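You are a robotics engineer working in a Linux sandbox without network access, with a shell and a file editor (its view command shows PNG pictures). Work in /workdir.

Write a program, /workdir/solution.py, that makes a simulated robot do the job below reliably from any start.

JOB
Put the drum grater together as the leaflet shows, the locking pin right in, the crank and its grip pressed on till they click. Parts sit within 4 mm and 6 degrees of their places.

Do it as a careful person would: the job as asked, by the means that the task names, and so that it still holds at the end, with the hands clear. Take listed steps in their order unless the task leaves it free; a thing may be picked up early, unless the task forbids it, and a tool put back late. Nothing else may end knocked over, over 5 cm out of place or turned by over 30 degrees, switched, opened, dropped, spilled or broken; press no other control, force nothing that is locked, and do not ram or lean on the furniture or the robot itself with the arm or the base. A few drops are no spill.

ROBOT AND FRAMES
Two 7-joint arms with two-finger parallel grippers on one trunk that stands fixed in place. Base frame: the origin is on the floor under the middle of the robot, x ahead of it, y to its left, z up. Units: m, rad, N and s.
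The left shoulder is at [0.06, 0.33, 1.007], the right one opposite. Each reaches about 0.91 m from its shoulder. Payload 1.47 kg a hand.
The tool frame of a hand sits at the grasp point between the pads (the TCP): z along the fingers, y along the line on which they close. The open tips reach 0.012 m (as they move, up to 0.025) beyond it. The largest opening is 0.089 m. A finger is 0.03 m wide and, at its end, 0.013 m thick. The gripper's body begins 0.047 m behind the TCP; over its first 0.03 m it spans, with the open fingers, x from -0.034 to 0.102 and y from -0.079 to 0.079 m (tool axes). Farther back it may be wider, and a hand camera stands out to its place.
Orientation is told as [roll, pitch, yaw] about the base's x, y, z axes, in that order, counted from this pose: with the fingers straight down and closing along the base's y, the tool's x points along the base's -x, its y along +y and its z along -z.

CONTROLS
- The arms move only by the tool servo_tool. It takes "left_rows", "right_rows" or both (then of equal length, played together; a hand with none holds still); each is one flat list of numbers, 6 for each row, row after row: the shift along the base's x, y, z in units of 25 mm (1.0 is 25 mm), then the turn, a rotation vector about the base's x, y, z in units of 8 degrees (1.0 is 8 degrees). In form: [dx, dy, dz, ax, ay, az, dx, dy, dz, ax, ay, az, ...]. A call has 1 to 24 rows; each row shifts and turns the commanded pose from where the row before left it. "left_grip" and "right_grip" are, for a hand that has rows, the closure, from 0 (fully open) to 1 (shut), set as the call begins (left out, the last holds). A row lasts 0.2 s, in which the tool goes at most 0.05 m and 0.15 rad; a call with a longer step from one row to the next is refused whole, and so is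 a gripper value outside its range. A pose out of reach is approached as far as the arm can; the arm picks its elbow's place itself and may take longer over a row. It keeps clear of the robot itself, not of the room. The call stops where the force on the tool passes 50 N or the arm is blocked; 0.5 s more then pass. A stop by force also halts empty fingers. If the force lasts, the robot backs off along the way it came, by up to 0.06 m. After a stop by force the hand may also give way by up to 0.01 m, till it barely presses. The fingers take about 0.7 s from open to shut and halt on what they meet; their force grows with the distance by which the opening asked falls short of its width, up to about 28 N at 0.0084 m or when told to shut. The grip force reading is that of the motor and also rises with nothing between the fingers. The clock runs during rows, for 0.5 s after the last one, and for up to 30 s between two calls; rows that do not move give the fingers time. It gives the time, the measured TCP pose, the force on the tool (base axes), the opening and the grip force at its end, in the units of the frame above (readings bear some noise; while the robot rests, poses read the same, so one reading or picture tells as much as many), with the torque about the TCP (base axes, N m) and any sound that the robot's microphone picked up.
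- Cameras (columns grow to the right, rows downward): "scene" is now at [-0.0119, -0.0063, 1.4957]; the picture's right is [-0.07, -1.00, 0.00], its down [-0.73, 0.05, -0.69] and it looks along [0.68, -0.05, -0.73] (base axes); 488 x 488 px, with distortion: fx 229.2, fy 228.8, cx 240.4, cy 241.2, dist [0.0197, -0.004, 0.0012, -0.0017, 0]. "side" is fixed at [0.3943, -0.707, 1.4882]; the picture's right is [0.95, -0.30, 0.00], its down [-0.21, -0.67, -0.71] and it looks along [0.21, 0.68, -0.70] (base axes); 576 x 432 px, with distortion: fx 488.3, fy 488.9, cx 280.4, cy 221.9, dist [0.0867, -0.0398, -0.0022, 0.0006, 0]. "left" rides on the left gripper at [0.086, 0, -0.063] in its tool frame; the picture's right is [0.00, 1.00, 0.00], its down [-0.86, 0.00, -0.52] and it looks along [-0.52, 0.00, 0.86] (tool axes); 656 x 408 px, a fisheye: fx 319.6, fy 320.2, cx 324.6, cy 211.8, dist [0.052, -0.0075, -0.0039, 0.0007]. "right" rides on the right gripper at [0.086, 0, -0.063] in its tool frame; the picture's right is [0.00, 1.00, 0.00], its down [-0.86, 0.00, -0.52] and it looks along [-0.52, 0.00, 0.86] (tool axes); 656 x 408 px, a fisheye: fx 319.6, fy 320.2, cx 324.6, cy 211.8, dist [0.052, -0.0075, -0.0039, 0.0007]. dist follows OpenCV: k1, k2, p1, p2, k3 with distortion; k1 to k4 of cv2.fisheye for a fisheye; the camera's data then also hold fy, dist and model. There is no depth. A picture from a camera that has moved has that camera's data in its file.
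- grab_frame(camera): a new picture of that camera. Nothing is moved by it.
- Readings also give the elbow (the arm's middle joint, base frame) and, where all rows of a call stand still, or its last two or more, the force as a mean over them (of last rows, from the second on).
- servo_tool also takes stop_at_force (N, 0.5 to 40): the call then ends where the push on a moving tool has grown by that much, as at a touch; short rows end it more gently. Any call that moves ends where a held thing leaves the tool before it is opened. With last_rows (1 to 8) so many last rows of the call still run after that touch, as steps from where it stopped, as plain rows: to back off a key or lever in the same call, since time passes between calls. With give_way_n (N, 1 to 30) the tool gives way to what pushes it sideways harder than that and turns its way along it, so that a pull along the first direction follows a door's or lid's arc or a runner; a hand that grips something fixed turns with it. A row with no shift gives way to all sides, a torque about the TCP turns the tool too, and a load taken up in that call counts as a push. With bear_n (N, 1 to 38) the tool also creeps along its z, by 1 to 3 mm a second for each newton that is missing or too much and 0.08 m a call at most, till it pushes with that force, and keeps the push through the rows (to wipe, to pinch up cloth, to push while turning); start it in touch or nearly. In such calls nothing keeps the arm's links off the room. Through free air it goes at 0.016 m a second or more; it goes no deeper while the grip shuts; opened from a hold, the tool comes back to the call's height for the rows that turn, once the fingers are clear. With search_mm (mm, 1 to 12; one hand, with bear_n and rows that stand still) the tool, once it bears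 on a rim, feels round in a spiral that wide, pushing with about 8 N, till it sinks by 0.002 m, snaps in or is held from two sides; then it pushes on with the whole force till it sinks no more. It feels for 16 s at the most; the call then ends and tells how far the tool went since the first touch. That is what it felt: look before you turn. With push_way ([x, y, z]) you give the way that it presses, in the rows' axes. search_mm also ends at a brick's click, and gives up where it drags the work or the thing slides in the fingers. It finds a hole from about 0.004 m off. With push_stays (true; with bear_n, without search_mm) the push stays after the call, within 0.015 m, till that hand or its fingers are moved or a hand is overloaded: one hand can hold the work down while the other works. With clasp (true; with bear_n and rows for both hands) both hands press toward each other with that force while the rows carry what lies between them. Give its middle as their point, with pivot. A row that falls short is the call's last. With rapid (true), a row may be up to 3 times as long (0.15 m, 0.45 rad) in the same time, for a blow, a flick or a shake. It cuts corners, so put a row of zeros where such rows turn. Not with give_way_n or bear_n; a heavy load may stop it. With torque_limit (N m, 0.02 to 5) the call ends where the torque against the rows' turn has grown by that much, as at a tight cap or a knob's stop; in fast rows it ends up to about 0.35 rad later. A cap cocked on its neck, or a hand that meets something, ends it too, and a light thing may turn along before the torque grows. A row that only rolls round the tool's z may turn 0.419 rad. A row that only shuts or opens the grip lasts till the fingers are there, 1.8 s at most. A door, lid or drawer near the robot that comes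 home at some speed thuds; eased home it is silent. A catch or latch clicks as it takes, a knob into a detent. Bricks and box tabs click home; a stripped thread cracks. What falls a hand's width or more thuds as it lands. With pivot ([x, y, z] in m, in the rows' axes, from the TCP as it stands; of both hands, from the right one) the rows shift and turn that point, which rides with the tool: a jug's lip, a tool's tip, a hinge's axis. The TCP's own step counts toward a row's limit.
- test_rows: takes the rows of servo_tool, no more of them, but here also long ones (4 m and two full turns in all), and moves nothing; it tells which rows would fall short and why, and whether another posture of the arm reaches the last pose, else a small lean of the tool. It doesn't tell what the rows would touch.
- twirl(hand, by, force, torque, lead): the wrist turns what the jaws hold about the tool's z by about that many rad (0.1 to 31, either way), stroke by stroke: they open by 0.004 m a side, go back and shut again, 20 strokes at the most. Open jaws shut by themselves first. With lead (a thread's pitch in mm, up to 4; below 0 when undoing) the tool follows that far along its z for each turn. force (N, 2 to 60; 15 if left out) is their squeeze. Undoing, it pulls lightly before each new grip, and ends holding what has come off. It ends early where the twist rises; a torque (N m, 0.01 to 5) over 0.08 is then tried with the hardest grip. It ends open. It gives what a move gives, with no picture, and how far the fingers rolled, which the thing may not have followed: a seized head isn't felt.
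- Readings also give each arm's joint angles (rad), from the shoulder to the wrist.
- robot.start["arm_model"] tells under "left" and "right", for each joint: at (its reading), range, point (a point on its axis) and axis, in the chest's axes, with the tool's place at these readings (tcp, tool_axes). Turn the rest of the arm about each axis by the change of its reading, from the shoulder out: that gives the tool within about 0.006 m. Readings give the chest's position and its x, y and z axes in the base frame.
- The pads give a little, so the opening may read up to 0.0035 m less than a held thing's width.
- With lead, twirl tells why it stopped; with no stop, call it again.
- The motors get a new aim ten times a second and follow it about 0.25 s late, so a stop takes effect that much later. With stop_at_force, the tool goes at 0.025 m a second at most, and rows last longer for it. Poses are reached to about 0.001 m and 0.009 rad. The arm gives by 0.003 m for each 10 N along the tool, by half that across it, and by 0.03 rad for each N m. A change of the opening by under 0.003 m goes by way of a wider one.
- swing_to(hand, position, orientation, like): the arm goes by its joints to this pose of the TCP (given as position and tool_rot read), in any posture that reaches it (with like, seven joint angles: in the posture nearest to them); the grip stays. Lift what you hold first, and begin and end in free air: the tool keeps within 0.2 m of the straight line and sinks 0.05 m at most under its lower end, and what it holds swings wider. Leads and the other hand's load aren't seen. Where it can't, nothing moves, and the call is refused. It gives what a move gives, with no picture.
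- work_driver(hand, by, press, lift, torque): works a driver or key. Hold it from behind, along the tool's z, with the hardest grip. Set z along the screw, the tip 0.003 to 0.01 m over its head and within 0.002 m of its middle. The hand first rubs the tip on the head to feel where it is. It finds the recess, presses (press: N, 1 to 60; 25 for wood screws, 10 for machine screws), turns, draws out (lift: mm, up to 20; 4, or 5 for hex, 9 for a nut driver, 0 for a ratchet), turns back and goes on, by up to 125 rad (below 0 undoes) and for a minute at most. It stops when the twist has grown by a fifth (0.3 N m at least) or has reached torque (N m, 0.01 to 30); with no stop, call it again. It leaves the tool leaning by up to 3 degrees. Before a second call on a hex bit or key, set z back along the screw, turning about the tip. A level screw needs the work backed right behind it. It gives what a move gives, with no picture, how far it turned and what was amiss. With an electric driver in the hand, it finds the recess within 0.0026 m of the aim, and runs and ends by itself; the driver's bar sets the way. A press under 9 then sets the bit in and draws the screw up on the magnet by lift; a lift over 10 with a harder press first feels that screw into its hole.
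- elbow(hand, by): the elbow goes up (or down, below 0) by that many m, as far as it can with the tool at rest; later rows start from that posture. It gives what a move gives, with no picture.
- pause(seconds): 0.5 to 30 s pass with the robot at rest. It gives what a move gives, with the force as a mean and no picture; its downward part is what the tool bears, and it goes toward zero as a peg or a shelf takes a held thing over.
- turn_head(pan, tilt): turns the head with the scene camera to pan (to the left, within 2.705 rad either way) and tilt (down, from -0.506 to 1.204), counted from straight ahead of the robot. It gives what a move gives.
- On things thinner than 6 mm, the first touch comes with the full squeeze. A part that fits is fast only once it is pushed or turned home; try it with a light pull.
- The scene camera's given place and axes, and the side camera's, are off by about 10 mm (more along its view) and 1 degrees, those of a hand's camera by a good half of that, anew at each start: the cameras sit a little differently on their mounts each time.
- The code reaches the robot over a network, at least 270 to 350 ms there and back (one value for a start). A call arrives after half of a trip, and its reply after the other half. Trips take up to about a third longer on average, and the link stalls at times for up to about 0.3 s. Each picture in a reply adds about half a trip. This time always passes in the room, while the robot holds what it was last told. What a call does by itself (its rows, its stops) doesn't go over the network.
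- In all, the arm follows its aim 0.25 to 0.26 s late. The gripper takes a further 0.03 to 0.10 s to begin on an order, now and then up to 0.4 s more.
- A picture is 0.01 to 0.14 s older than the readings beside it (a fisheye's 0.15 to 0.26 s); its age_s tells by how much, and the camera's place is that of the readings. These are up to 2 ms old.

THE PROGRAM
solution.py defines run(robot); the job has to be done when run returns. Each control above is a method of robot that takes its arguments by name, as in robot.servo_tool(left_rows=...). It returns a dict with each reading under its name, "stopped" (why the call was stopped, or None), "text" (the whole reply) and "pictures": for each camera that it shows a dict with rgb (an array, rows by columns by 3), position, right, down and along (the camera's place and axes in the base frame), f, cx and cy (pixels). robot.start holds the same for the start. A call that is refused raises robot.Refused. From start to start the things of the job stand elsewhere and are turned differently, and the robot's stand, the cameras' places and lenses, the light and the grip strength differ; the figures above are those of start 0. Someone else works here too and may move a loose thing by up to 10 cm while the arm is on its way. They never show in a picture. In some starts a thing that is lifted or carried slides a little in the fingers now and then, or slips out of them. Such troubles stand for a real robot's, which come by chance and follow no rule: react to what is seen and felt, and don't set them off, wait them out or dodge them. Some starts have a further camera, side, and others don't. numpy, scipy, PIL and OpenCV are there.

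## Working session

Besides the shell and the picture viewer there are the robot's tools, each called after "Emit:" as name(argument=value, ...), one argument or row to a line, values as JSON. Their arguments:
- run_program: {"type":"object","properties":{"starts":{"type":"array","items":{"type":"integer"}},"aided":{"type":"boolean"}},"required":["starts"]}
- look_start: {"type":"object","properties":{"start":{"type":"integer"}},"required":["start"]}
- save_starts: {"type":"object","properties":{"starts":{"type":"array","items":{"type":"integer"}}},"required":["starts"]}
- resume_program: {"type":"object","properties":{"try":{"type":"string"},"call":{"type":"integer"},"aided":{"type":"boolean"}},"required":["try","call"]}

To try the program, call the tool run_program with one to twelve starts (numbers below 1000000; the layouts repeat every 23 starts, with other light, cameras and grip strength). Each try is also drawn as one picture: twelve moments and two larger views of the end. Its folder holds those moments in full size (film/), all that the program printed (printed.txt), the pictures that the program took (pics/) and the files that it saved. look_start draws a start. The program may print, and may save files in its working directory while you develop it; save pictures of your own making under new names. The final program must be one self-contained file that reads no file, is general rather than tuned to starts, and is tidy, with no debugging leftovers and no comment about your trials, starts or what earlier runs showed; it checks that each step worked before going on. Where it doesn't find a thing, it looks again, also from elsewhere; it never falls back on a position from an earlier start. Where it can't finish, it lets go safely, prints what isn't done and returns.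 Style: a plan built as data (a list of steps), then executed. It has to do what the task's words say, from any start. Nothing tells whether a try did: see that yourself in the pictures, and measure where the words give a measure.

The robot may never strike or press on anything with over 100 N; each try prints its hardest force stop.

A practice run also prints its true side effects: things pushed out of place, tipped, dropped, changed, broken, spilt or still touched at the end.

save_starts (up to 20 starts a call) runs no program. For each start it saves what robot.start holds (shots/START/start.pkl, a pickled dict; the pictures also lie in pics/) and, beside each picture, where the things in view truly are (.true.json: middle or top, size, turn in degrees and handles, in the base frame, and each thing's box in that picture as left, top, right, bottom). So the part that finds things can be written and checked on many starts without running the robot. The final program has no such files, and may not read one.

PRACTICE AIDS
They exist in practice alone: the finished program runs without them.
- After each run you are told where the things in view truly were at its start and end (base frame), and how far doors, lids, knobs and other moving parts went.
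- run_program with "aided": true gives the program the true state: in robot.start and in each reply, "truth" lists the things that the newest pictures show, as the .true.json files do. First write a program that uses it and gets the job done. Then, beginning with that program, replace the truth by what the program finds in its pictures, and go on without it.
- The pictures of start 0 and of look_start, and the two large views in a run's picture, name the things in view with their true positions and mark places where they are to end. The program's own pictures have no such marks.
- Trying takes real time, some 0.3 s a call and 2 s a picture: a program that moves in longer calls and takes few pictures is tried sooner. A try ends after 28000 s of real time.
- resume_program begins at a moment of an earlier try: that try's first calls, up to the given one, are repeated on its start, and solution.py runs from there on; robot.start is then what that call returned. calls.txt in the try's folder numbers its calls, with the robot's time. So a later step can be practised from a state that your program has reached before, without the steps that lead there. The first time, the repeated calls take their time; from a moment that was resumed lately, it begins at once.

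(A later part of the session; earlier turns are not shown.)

Emit:
run_program(
  starts=[77,78,79,80,81,82],
  aided=true,
)

```text
start 77: the program ran to its end; ended at 1420 s after 683 calls; force stops 0; side effects: none; picture: runs/032_start77/film.png
truly, at the start (base frame, m): grater foot middle [0.744, -0.014, 0.762], turned -132.0 degrees; catch tub middle [0.691, 0.242, 0.769], turned -175.0 degrees; grater column middle [0.53, 0.128, 0.788], turned 163.0 degrees; grater housing middle [0.658, -0.435, 0.804], turned -82.0 degrees; locking pin middle [0.54, 0.217, 0.752], turned -89.0 degrees; grater drum middle [0.616, 0.299, 0.767], turned 88.0 degrees; feed hopper middle [0.753, -0.389, 0.761], turned 15.0 degrees; food pusher middle [0.585, -0.388, 0.785], turned -96.0 degrees; grater crank middle [0.547, -0.32, 0.756], turned 8.0 degrees; crank grip middle [0.54, -0.419, 0.756], turned 96.0 degrees; crank tray middle [0.646, -0.344, 0.746], turned -82.0 degrees
truly, at the end (base frame, m): grater foot middle [0.576, -0.027, 0.762], turned -95.0 degrees; catch tub middle [0.581, 0.03, 0.781], turned 85.0 degrees; grater column middle [0.574, -0.051, 0.804], turned 85.0 degrees; grater housing middle [0.574, -0.051, 0.88], turned -94.0 degrees; locking pin middle [0.558, -0.051, 0.835], turned -93.0 degrees; grater drum middle [0.575, -0.049, 0.885], turned 175.0 degrees; feed hopper middle [0.575, -0.052, 0.944], turned 86.0 degrees; food pusher middle [0.573, -0.051, 0.949], turned -94.0 degrees; grater crank middle [0.57, -0.12, 0.854], turned -21.0 degrees; crank grip middle [0.568, -0.141, 0.823], turned -5.0 degrees; crank tray middle [0.646, -0.344, 0.746], turned -82.0 degrees; drum tray middle [0.63, 0.293, 0.746], turned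 -89.0 degrees
Setback with the tub: the part slipped in the left hand
Setback with the crank: the part slipped in the right hand
Setback with the crank: the part slipped in the right hand
Setback with the hopper: the part slipped in the right hand
The grater is put together.

start 78: the program ran to its end; ended at 782 s after 389 calls; force stops 0; side effects: none; picture: runs/032_start78/film.png
truly, at the start (base frame, m): grater foot middle [0.609, -0.004, 0.762], turned -172.0 degrees; catch tub middle [0.761, 0.392, 0.769], turned -123.0 degrees; grater column middle [0.58, 0.116, 0.788], turned 21.0 degrees; grater housing middle [0.868, -0.002, 0.8], turned 84.0 degrees; locking pin middle [0.587, 0.239, 0.752], turned -89.0 degrees; grater drum middle [0.663, 0.321, 0.767], turned 89.0 degrees; feed hopper middle [0.799, -0.115, 0.757], turned 34.0 degrees; food pusher middle [0.659, -0.141, 0.781], turned -122.0 degrees; grater crank middle [0.602, -0.29, 0.756], turned -6.0 degrees; crank grip middle [0.57, -0.384, 0.756], turned 82.0 degrees; crank tray middle [0.691, -0.337, 0.746], turned -96.0 degrees
truly, at the end (base frame, m): grater foot middle [0.578, -0.034, 0.762], turned -106.0 degrees; catch tub middle [0.599, 0.041, 0.789], turned -106.0 degrees; grater column middle [0.534, -0.008, 0.795], turned -111.0 degrees; grater housing middle [0.868, -0.002, 0.8], turned 84.0 degrees; locking pin middle [0.587, 0.239, 0.752], turned -89.0 degrees; grater drum middle [0.663, 0.321, 0.767], turned 90.0 degrees; feed hopper middle [0.799, -0.115, 0.757], turned 34.0 degrees; food pusher middle [0.659, -0.141, 0.781], turned -122.0 degrees; grater crank middle [0.602, -0.29, 0.756], turned -6.0 degrees; crank grip middle [0.57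, -0.384, 0.756], turned 82.0 degrees; drum tray middle [0.678, 0.316, 0.746], turned -89.0 degrees; crank tray middle [0.691, -0.337, 0.746], turned -96.0 degrees; processor work bowl middle [0.15, 0.71, 0.961], turned -90.0 degrees
Setback with the column: the part slipped in the left hand
Setback with the column: no grasp takes the column to its place
Setback with the column: no grasp takes the column to its place
Setback with the column: no grasp takes the column to its place
Setback with the column: no grasp takes the column to its place
Setback with the column: no grasp takes the column to its place
Not done: column, housing, pin, drum, crank, grip, drum right in, pin right in, hopper, pusher, last look

start 79: the program did not end by itself; ended at 550 s after 287 calls; force stops 0; side effects: none; picture: runs/032_start79/film.png
truly, at the start (base frame, m): grater foot middle [0.608, -0.128, 0.762], turned 178.0 degrees; catch tub middle [0.779, 0.046, 0.765], turned 152.0 degrees; grater column middle [0.722, 0.177, 0.792], turned 97.0 degrees; grater housing middle [0.724, -0.423, 0.804], turned -32.0 degrees; locking pin middle [0.522, 0.127, 0.752], turned -83.0 degrees; grater drum middle [0.589, 0.216, 0.767], turned 113.0 degrees; feed hopper middle [0.569, -0.433, 0.761], turned -179.0 degrees; food pusher middle [0.585, -0.533, 0.781], turned -33.0 degrees; grater crank middle [0.511, -0.32, 0.756], turned 2.0 degrees; crank grip middle [0.495, -0.418, 0.756], turned 96.0 degrees; drum tray middle [0.605, 0.213, 0.746], turned -83.0 degrees; crank tray middle [0.607, -0.353, 0.746], turned -88.0 degrees
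truly, at the end (base frame, m): grater foot middle [0.56, -0.053, 0.762], turned -95.0 degrees; catch tub middle [0.565, 0.004, 0.781], turned 85.0 degrees; grater column middle [0.558, -0.078, 0.804], turned 85.0 degrees; grater housing middle [0.558, -0.078, 0.88], turned -95.0 degrees; locking pin middle [0.542, -0.077, 0.835], turned -94.0 degrees; grater drum middle [0.592, 0.133, 0.768], turned -180.0 degrees; feed hopper middle [0.541, -0.452, 0.761], turned 178.0 degrees; food pusher middle [0.585, -0.533, 0.781], turned -33.0 degrees; grater crank middle [0.511, -0.32, 0.756], turned 2.0 degrees; crank grip middle [0.495, -0.418, 0.756], turned -175.0 degrees; crank tray middle [0.607, -0.353, 0.746], turned -88.0 degrees; drum tray middle [0.605, 0.213, 0.746], turned -83.0 degrees
Setback with the housing: the part slipped in the right hand
Setback with the drum: the part slipped in the left hand

start 80: the program ran to its end; ended at 1859 s after 770 calls; force stops 0; side effects: grater pusher on the floor; picture: runs/032_start80/film.png
truly, at the start (base frame, m): grater foot middle [0.5, -0.023, 0.762], turned -81.0 degrees; catch tub middle [0.677, 0.314, 0.769], turned -35.0 degrees; grater column middle [0.463, 0.363, 0.792], turned 161.0 degrees; grater housing middle [0.628, -0.358, 0.804], turned -145.0 degrees; locking pin middle [0.486, 0.187, 0.752], turned -97.0 degrees; grater drum middle [0.572, 0.258, 0.767], turned 3.0 degrees; feed hopper middle [0.703, -0.018, 0.757], turned -150.0 degrees; food pusher middle [0.667, -0.178, 0.781], turned 128.0 degrees; grater crank middle [0.5, -0.368, 0.756], turned -1.0 degrees; crank grip middle [0.477, -0.465, 0.756], turned 89.0 degrees; crank tray middle [0.593, -0.407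, 0.746], turned -91.0 degrees; drum tray middle [0.587, 0.251, 0.746], turned -97.0 degrees
truly, at the end (base frame, m): grater foot middle [0.5, -0.023, 0.762], turned -81.0 degrees; catch tub middle [0.491, 0.035, 0.781], turned -81.0 degrees; grater column middle [0.504, -0.047, 0.804], turned 99.0 degrees; grater housing middle [0.505, -0.046, 0.88], turned -81.0 degrees; locking pin middle [0.489, -0.049, 0.835], turned 100.0 degrees; grater drum middle [0.505, -0.045, 0.885], turned -171.0 degrees; feed hopper middle [0.505, -0.047, 0.944], turned -80.0 degrees; food pusher middle [0.462, 0.313, 0.017], turned 102.0 degrees; grater crank middle [0.517, -0.115, 0.854], turned -3.0 degrees; crank grip middle [0.521, -0.135, 0.823], turned 9.0 degrees; crank tray middle [0.593, -0.407, 0.746], turned -91.0 degrees; drum tray middle [0.588, 0.251, 0.746], turned -97.0 degrees
Setback with the pin: the part slipped in the left hand
Setback with the crank: the part slipped in the right hand
Setback with the pusher: the part slipped in the right hand
Setback with the pusher: the pusher was not found
Setback with the pusher: the pusher was not found
Setback with the pusher: the pusher was not found
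Setback with the pusher: the pusher was not found
Setback with the pusher: the pusher was not found
Not done: pusher, last look

start 81: the program ran to its end; ended at 1069 s after 507 calls; force stops 0; side effects: none; picture: runs/032_start81/film.png
truly, at the start (base frame, m): grater foot middle [0.57, -0.101, 0.762], turned -99.0 degrees; catch tub middle [0.766, 0.262, 0.769], turned -9.0 degrees; grater column middle [0.546, 0.238, 0.792], turned -9.0 degrees; grater housing middle [0.732, 0.004, 0.8], turned -50.0 degrees; locking pin middle [0.589, 0.161, 0.752], turned -76.0 degrees; grater drum middle [0.644, 0.258, 0.767], turned 74.0 degrees; feed hopper middle [0.741, -0.142, 0.757], turned -68.0 degrees; food pusher middle [0.59, -0.446, 0.785], turned 97.0 degrees; grater crank middle [0.53, -0.365, 0.756], turned -1.0 degrees; crank grip middle [0.508, -0.462, 0.756], turned 87.0 degrees; drum tray middle [0.66, 0.257, 0.746], turned -76.0 degrees; crank tray middle [0.624, -0.403, 0.746], turned -91.0 degrees
truly, at the end (base frame, m): grater foot middle [0.57, -0.101, 0.762], turned -99.0 degrees; catch tub middle [0.579, -0.044, 0.781], turned -99.0 degrees; grater column middle [0.566, -0.125, 0.804], turned -99.0 degrees; grater housing middle [0.567, -0.124, 0.88], turned -99.0 degrees; locking pin middle [0.551, -0.122, 0.835], turned -99.0 degrees; grater drum middle [0.567, -0.123, 0.885], turned -5.0 degrees; feed hopper middle [0.567, -0.125, 0.944], turned -99.0 degrees; food pusher middle [0.568, -0.126, 0.949], turned 171.0 degrees; grater crank middle [0.555, -0.193, 0.854], turned -172.0 degrees; crank grip middle [0.552, -0.213, 0.823], turned -10.0 degrees; crank tray middle [0.624, -0.403, 0.746], turned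 -91.0 degrees; drum tray middle [0.661, 0.258, 0.746], turned -76.0 degrees
Setback with the drum: the part slipped in the left hand
Setback with the grip: the part slipped in the right hand
The grater is put together.

start 82: the program ran to its end; ended at 1027 s after 481 calls; force stops 0; side effects: none; picture: runs/032_start82/film.png
truly, at the start (base frame, m): grater foot middle [0.591, -0.107, 0.762], turned 150.0 degrees; catch tub middle [0.747, 0.265, 0.769], turned 163.0 degrees; grater column middle [0.639, 0.298, 0.792], turned -96.0 degrees; grater housing middle [0.77, -0.146, 0.8], turned 88.0 degrees; locking pin middle [0.555, 0.108, 0.752], turned -86.0 degrees; grater drum middle [0.626, 0.193, 0.767], turned 103.0 degrees; feed hopper middle [0.72, -0.377, 0.761], turned 174.0 degrees; food pusher middle [0.661, -0.484, 0.785], turned 115.0 degrees; grater crank middle [0.564, -0.446, 0.756], turned 13.0 degrees; crank grip middle [0.566, -0.545, 0.756], turned 102.0 degrees; drum tray middle [0.642, 0.189, 0.746], turned -86.0 degrees
truly, at the end (base frame, m): grater foot middle [0.555, -0.078, 0.762], turned -94.0 degrees; catch tub middle [0.559, -0.02, 0.781], turned 86.0 degrees; grater column middle [0.553, -0.102, 0.804], turned -94.0 degrees; grater housing middle [0.553, -0.102, 0.88], turned -95.0 degrees; locking pin middle [0.537, -0.101, 0.835], turned -95.0 degrees; grater drum middle [0.553, -0.1, 0.885], turned 175.0 degrees; feed hopper middle [0.552, -0.102, 0.944], turned -95.0 degrees; food pusher middle [0.552, -0.102, 0.949], turned 175.0 degrees; grater crank middle [0.547, -0.171, 0.854], turned -176.0 degrees; crank grip middle [0.544, -0.191, 0.823], turned -5.0 degrees; crank tray middle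 [0.664, -0.46, 0.746], turned -77.0 degrees; drum tray middle [0.645, 0.191, 0.746], turned -87.0 degrees; processor work bowl middle [0.1, 0.61, 0.961], turned -90.0 degrees
Setback with the pin: the part slipped in the left hand
Setback with the hopper: the part slipped in the right hand
The grater is put together.
```

```bash
cd /workdir; ls; ls runs | tail -20; wc -l src/*.py; cat build.sh; cat dev/L; cat dev/S; cat dev/drops.txt
```

```text
build.sh
dev
dims.pkl
dims_1.pkl
dims_2.2.pkl
pics
runs
shots
solution.py
src
start0
tab.py
029_start63
029_start64
029_start65
030_start66
030_start67
030_start68
030_start69
030_start70
031_start71
031_start72
031_start73
031_start74
031_start75
031_start76
032_start77
032_start78
032_start79
032_start80
032_start81
032_start82
   137 src/a_geometry.py
   132 src/b_shapes.py
   102 src/c_hand.py
   266 src/d_vision.py
   188 src/e_parts.py
   336 src/f_scene.py
   120 src/g_rig.py
   307 src/h_planner.py
   555 src/i_job.py
  2143 total
#!/bin/bash
# build.sh [dev [resume-state]] : concatenates src into solution.py
cd /workdir
cat src/[a-z]_*.py > solution.py
if [ "$1" = dev ]; then cat dev/wrap.py >> solution.py; echo "_RESUME = '$2'" >> solution.py; fi
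python -c "import ast;ast.parse(open('solution.py').read())" && wc -l solution.py
#!/bin/bash
sed -e 's/the force on the tool changed.*//' -e 's/(truth of [0-9]*)//' -e 's/ \[[0-9]*s\]$//' -e 's/<.*>//' -e "s/{'[a-z]*_grip[^}]*}//" -e "s/{'stop_at_force': \([0-9.]*\)}/sf\1/" -e 's/  */ /g' /workdir/runs/$1/log.txt | grep -v "view#" | cut -c1-200
#!/bin/bash
# S RUNPREFIX : summary of a batch
for d in /workdir/runs/$1*; do echo "== $(basename $d) $(tail -1 $d/log.txt | cut -c1-12) | $(grep -v '^$' $d/printed.txt | tr '\n' ';' | cut -c1-400)"; grep -h "heard: [tp]\|left the tool\|REFUSED\|Error\|blocked" $d/log.txt | sed -e 's/  */ /g' | cut -c1-170 | head -5; done
{'77':['tub','crank','hopper'],'78':['column','grip','pusher'],'79':['housing','drum','hopper'],'80':['pin','crank','pusher'],'81':['drum','grip'],'82':['pin','hopper']}
```

```bash
cd /workdir; cat src/a_*.py src/b_*.py src/c_*.py
```

```text
"""Puts the drum grater together.

The hand cameras find the parts by matching edge models of them, and are
calibrated on the way. The foot is slid to a spot that both arms reach, and the
parts are then fitted in the leaflet's order, as PLAN lists them.
Poses are 4 x 4 matrices in the base frame; part drawings are in millimetres.
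"""
import itertools
from collections import Counter
from contextlib import suppress
from copy import copy
from dataclasses import dataclass, field, replace
from functools import cache, cached_property

import cv2
import numpy as np
from scipy.spatial import cKDTree
from scipy.spatial.transform import Rotation

MM = 1e-3
TABLE = 0.74
TRAY_FLOOR = 4 * MM
HANDS = ("left", "right")
SIDE = {"left": 1, "right": -1}
UP = np.array([0.0, 0.0, 1.0])


class Setback(Exception):
    """A step did not work out; it may be tried again."""


# ---------------------------------------------------------------- geometry

def frame(position=(0, 0, 0), axes=np.eye(3)):
    pose = np.eye(4)
    pose[:3, :3], pose[:3, 3] = axes, position
    return pose


def at(x, y, z):
    """A shift given in millimetres."""
    return frame(np.array([x, y, z]) * MM)


def turn(vector):
    return frame(axes=cv2.Rodrigues(np.asarray(vector, float))[0])


def rx(degrees):
    return turn([np.radians(degrees), 0, 0])


def ry(degrees):
    return turn([0, np.radians(degrees), 0])


def rz(degrees):
    return turn([0, 0, np.radians(degrees)])


def inv(pose):
    return np.linalg.inv(pose)


def apply(pose, points):
    return points @ pose[:3, :3].T + pose[:3, 3]


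def shifted(pose, by):
    return frame(by) @ pose


def about(point, motion):
    """The motion, done about a point instead of the origin."""
    return frame(point) @ motion @ frame(-np.asarray(point))


def rotvec(pose):
    return Rotation.from_matrix(pose[..., :3, :3]).as_rotvec()


def unit(vectors):
    return vectors / (np.linalg.norm(vectors, axis=-1, keepdims=True) + 1e-12)


def dot(a, b):
    return np.sum(a * b, -1)


def length(vector):
    return float(np.linalg.norm(vector))


def wrap(degrees):
    return (degrees + 180) % 360 - 180


def heading(pose):
    return np.degrees(np.arctan2(pose[1, 0], pose[0, 0]))


def angle(a, b):
    """Degrees between two unit vectors."""
    return np.degrees(np.arccos(np.clip(a @ b, -1, 1)))


def apart(a, b):
    """How far two poses differ: metres, degrees."""
    return length((a - b)[:3, 3]), np.degrees(length(rotvec(inv(a) @ b)))


def swing(a, b):
    """The shortest rotation vector that takes unit vector a to b."""
    axis = np.cross(a, b)
    if length(axis) < 1e-9:
        axis = np.cross(a, [0.6, 0.8, 0] if abs(a[2]) > 0.9 else UP)
    return unit(axis) * np.radians(angle(a, b))


def tool(position, azimuth, tilt=0):
    """A hand with its camera towards the azimuth, fingers tilted that way."""
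    return frame(position) @ rz(azimuth) @ ry(-tilt) @ rx(180)


def line(start, end, step=0.04, spin=0.14, long_way=False):
    """Poses from start to end; the twist may go the long way round."""
    lean = swing(start[:3, 2], end[:3, 2])
    rest = (turn(lean) @ start)[:3, :3].T @ end[:3, :3]
    twist = np.arctan2(rest[1, 0], rest[0, 0])
    if long_way:
        twist -= np.copysign(2 * np.pi, twist)
    way = end[:3, 3] - start[:3, 3]
    count = max(1, int(np.ceil(max(length(way) / step, np.hypot(length(lean), twist) / spin))))
    return [frame(start[:3, 3] + way * s, (turn(lean * s) @ start @ turn(UP * twist * s))[:3, :3])
            for s in np.arange(1, count + 1) / count]


# ------------------------------------------------------------------ shapes

def loft(rings, place=np.eye(4), arc=5):
    """Rings stacked along z: (z, radius) or (z, half x, half y, corner radius)."""
    stack = []
    for z, *size in rings:
        a, b, r = size * 3 if len(size) == 1 else size
        steps = np.arange(8) / 8 if len(size) == 1 else np.linspace(0, 1, arc + 1)
        ring = []
        for quarter, (sx, sy) in enumerate(((1, 1), (-1, 1), (-1, -1), (1, -1))):
            t = (quarter + steps) * np.pi / 2
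            ring.append(np.c_[sx * (a - r) + r * np.cos(t), sy * (b - r) + r * np.sin(t), z + 0 * t])
        stack.append(np.vstack(ring))
    return apply(place, np.array(stack) * MM)


def square(rings, place=np.eye(4)):
    return loft([(z, half, half, 0) for z, half in rings], place, arc=0)


def lathe(rings, z=0):
    """A round body along x."""
    return loft(rings, at(0, 0, z) @ ry(90))


def hidden(eye, points, triangles):
    """Which points lie behind one of the triangles, seen from the eye."""
    corners, rays = (triangles - eye).astype(np.float32), (points - eye).astype(np.float32)
    normals = np.cross(corners[:, 1] - corners[:, 0], corners[:, 2] - corners[:, 0])
    depth = np.sum(normals * corners[:, 0], 1)
    corners, normals, depth = corners[depth < 0], normals[depth < 0], depth[depth < 0]
    behind = (rays - MM * unit(rays)).astype(np.float32) @ normals.T < depth
    for a, b in ((0, 1), (1, 2), (2, 0)):
        behind &= rays @ np.cross(corners[:, a], corners[:, b]).T <= 0
    return behind.any(1)


class Shape:
    """A part's surface: edge samples for the cameras, a cloud for clearance. It may be clear, or bear a pattern."""

    def __init__(self, *lofts, step=2.5 * MM, clear=False, patterned=False):
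        edges, triangles = [], []
        for here in lofts:
            beside = np.roll(here, -1, 1)
            normal = unit(np.cross(beside[1:] - here[:-1], here[1:] - beside[:-1]))
            edges.append(np.stack([here[1:-1], beside[1:-1], normal[:-1], normal[1:]], 2))
            edges.append(np.stack([here[:-1], here[1:], np.roll(normal, 1, 1), normal], 2))
            triangles.append(np.stack([here[:-1], beside[:-1], beside[1:]], 2))
            triangles.append(np.stack([here[:-1], beside[1:], here[1:]], 2))
        edges = np.vstack([e.reshape(-1, 4, 3) for e in edges])
        size = np.linalg.norm(edges[:, 1] - edges[:, 0], axis=1)
        count = np.where(size > 0.2 * MM, np.ceil(size / step), 0).astype(int)
        i = np.repeat(np.arange(len(edges)), count)
        along = (np.arange(len(i)) - (np.cumsum(count) - count)[i] + 0.5) / count[i]
        self.points = edges[i, 0] + (edges[i, 1] - edges[i, 0]) * along[:, None]
        self.tangents = unit(edges[i, 1] - edges[i, 0])
        self.faces = edges[i, 2:]
        self.weights = size[i] / count[i] / step
        self.sharp = np.sum(self.faces[:, 0] * self.faces[:, 1], 1) < 0.87
        self.lofts, self.step, self.clear, self.patterned = lofts, step, clear, patterned

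        triangles = np.vstack([t.reshape(-1, 3, 3) for t in triangles])
        area = np.linalg.norm(np.cross(*(triangles[:, 1:] - triangles[:, :1]).swapaxes(0, 1)), axis=1)
        self.triangles = triangles[area > 0.3 * MM ** 2]
        dice = np.random.default_rng(0)
        spots = np.einsum("nk,nkd->nd", dice.dirichlet([1, 1, 1], 6000),
                          triangles[dice.choice(len(area), 6000, p=area / area.sum())])
        spots = np.vstack([self.points[self.sharp], spots])
        self.cloud = spots[np.unique(np.round(spots / (2 * step)), axis=0, return_index=True)[1]]
        self.box = np.array([self.points.min(0), self.points.max(0)])
        self.middle = self.box.mean(0)
        self.radius = np.linalg.norm(self.points - self.middle, axis=1).max()

    def outline(self, eye):
        """Indices of the edge samples that show from the eye (in the part's frame)."""
        facing = np.einsum("nkd,nd->nk", self.faces, eye - self.points) > 0
        i = np.flatnonzero((facing[:, 0] != facing[:, 1]) | (self.sharp & (facing[:, 0] | self.clear)))
        if self.clear:
            return i
        return i[~hidden(eye, self.points[i] + 0.3 * MM * unit(self.faces[i].sum(1)), self.triangles)]


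def cross_holes(half, z, radius):
    return [loft([(half + 0.05, radius + 0.1), (half + 0.05, radius), (half - 3, radius)],
                 at(0, 0, z) @ rx(side)) for side in (-90, 90)]


SHAPES = {
    "tray": Shape(
        loft([(0, 128.5, 168.5, 17.5), (12, 130, 170, 19), (12, 126.7, 166.7, 15.7), (4, 125.5, 165.5, 14.5),
              (4, 0, 0, 0)]),
        step=5 * MM),
    "leaflet": Shape(
        loft([(0, 0, 0, 0), (0, 1, 210, 0), (325, 1, 210, 0), (325, 0, 0, 0)], ry(35), arc=0),
        step=7 * MM, patterned=True),
    "foot": Shape(
        loft([(0, 100, 65.5, 24), (12, 100, 65.5, 24), (16, 97, 62.5, 21), (16, 0, 0, 0)]),
        square([(16.1, 26.4), (16.1, 26.3), (44, 23), (44, 18), (40.6, 15.6), (16, 15.6)], at(24, 0, 0)),
        loft([(16, 31, 57, 17.5), (22, 31, 57, 17.5), (22, 27.6, 53.5, 14), (16, 27.6, 53.5, 14)], at(-58, 0, 0)),
        step=3.5 * MM),
    "tub": Shape(
        loft([(0, 0, 0, 0), (0, 26.4, 52.6, 13), (50, 28.3, 54.5, 14), (50, 26.2, 52.4, 12), (2, 24.4, 50.6, 11)]),
        clear=True),
    "column": Shape(
        loft([(0, 0, 0, 0), (0, 15, 15, 1.3), (94, 15, 15, 1.3), (96, 13.3, 13.3, 1), (96, 0, 0, 0)], arc=3),
        *cross_holes(15, 79.5, 4.6)),
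    "housing": Shape(
        square([(0, 0), (0, 20.5), (46, 20.5)]),
        lathe([(38, 24.4), (-41, 24.4), (-44, 26.9), (-44, 29.7), (41.2, 29.7), (44, 26.9), (44, 6.7), (38, 6.7)], 66.5),
        square([(82, 21.8), (120, 21.8), (120, 19.1), (82, 19.1)]),
        *cross_holes(20.5, 15.7, 4.2)),
    "pin": Shape(
        lathe([(-41, 0), (-41, 6.7), (-39.8, 7.8), (-5.5, 7.8), (-5.5, 4), (36.5, 4), (41, 1), (41, 0)])),
    "drum": Shape(
        lathe([(34, 22), (-67.5, 22), (-67.5, 23.4), (34.5, 23.4), (37.7, 21.5), (37.7, 5.5), (65, 5.5),
               (67.5, 3.2), (67.5, 0)]),
        patterned=True),
    "crank": Shape(
        lathe([(-18, 6), (-22.8, 7.5), (-22.8, 11.7), (1, 11.7), (1, 0)], 31),
        lathe([(-10.5, 0), (-10.5, 11.7), (1, 11.7), (1, 3.7), (22, 3.7), (23, 2.7), (23, 0)], -31),
        loft([(-31, 5.4, 7, 0), (31, 5.4, 7, 0)], at(-4.8, 0, 0), arc=0)),
    "grip": Shape(
        lathe([(-15, 4.2), (-19, 5.7), (-19, 11.7), (16.5, 11.7), (19, 9.5), (19, 0)])),
    "hopper": Shape(
        loft([(0, 23, 23, 1), (0, 26.7, 26.5, 2), (14, 26.7, 26.5, 2), (34, 46.2, 29.2, 3), (34, 43, 26, 2),
              (14.3, 18.7, 18.7, 2), (12, 18.7, 18.7, 2)], arc=2)),
    "pusher": Shape(
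        loft([(0, 0, 0, 0), (0, 17.2, 17.2, 3.5), (56, 17.2, 17.2, 3.5), (56, 0, 0, 0)], arc=2),
        loft([(56, 11.5), (77.5, 11.5), (82, 9), (82, 0)])),
}


# ------------------------------------------------------------ hand and arm

OPEN = 0.089
GIVE = 3.5 * MM
CAMERA = at(86, 0, -63)
SHOULDER = {hand: np.array([0.06, 0.33 * SIDE[hand], 1.007]) for hand in HANDS}
ARM_SPAN = 0.641
FINGER = ((0, 14, 15, 13), (14, 22, 15, 17), (22, 32, 15, 22), (32, 44, 17, 28), (44, 75, 17, 35))
PALM = np.array([[(-34, -79, -80), (34, 79, -47)], [(34, -35, -95), (102, 35, -47)],
                 [(-45, -62, -290), (45, 62, -80)]]) * MM
FOREARM = np.array([[(-55, -55, -55), (250, 55, 55)]]) * MM


def tip_depth(opening):
    """How far the fingertips reach beyond the grasp point."""
    return np.sqrt(0.055 ** 2 - (opening / 2 - 0.009) ** 2) - 0.0314


def finger_boxes(opening):
    """Both fingers as (low corner, high corner) boxes in the tool frame."""
    tip, pad = tip_depth(opening) / MM, opening / 2 / MM
    boxes = np.array([[(-half_width, pad, tip - end), (half_width, pad + thickness, tip - start)]
                      for start, end, half_width, thickness in FINGER]) * MM
    return np.concatenate([boxes, np.sort(boxes * [1, -1, 1], axis=1)])


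def corners(box):
    return np.array(list(itertools.product(*box.T)))


def wrist(hand, poses):
    """Where the wrist joint lies, and about how the last joint stands (degrees)."""
    camera, fingers = poses[..., :3, 0], poses[..., :3, 2]
    flange = poses[..., :3, 3] - 0.247 * fingers
    outward = flange - SHOULDER[hand]
    outward = unit(outward - dot(outward, fingers)[..., None] * fingers)
    twist = np.degrees(np.arctan2(dot(np.cross(camera, outward), fingers), dot(camera, outward)))
    return flange - 0.076 * outward, twist * SIDE[hand]


def tilt_cost(rise):
    """How awkward it is to tilt a hand, given how much its fingers point up."""
    tilt = np.degrees(np.arccos(np.clip(-rise, -1, 1)))
    return np.where(tilt < 62, (tilt / 35) ** 2, np.inf)


def strain(hand, poses):
    """How awkward tool poses are for an arm; infinite where it can't take them."""
    joint, twist = wrist(hand, poses)
    span = np.linalg.norm(joint - SHOULDER[hand], axis=-1)
    across = np.maximum(-SIDE[hand] * poses[..., 1, 3], -SIDE[hand] * joint[..., 1])
    cost = ((np.maximum(span - 0.58, 0) / 0.05) ** 2 + (np.maximum(np.abs(twist) - 150, 0) / 25) ** 2
            + tilt_cost(poses[..., 2, 2]) + (np.maximum(across - 0.08, 0) / 0.1) ** 2 + span)
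    possible = ((span < ARM_SPAN) & (span > 0.25) & (joint[..., 0] > 0.22) & (across < 0.2)
                & ((np.abs(twist) < 168) | (span < 0.6)))
    return np.where(possible, cost, np.inf)


def pulled_in(hand, poses):
    """The poses, drawn towards the shoulder where they are out of reach."""
    poses = np.array(poses)
    for _ in range(4):
        arm = wrist(hand, poses)[0] - SHOULDER[hand]
        excess = np.maximum(np.linalg.norm(arm, axis=-1, keepdims=True) - ARM_SPAN, 0)
        poses[..., :2, 3] -= unit(arm[..., :2]) * excess * 1.1
    return poses


def arm_sweep(hand, poses, opening):
    """The room that hand and forearm take at these poses, as (frames, boxes) pairs."""
    poses = np.array(poses)
    joint = wrist(hand, poses)[0]
    back = unit(SHOULDER[hand] - joint)
    side = unit(np.cross(UP, back))
    forearm = poses.copy()
    forearm[:, :3] = np.stack([back, side, np.cross(back, side), joint], 2)
    return [(poses, np.concatenate([finger_boxes(opening), PALM])), (forearm, FOREARM)]


def part_sweep(shape, poses):
    return [(np.array(poses), shape.box[None])]


def gap(sweep, cloud, most=0.03):
    """The least distance between a sweep and a cloud, up to most; below 0 if they overlap."""
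    for frames, boxes in sweep:
        local = (cloud - frames[:, None, :3, 3]) @ frames[:, :3, :3]
        local = local[np.all((local > boxes[:, 0].min(0) - most) & (local < boxes[:, 1].max(0) + most), 2)]
        for low, high in boxes if len(local) else ():
            outside = np.maximum(low - local, local - high)
            distance = np.linalg.norm(np.maximum(outside, 0), axis=1) + np.minimum(outside.max(1), 0)
            most = min(most, distance.min())
    return most


def lowest(sweep):
    """The height of a sweep's lowest corner."""
    return min((frames[:, None, 2, 3] + np.minimum(frames[:, None, 2, :3] * boxes[:, 0],
                                                   frames[:, None, 2, :3] * boxes[:, 1]).sum(2)).min()
               for frames, boxes in sweep)
```

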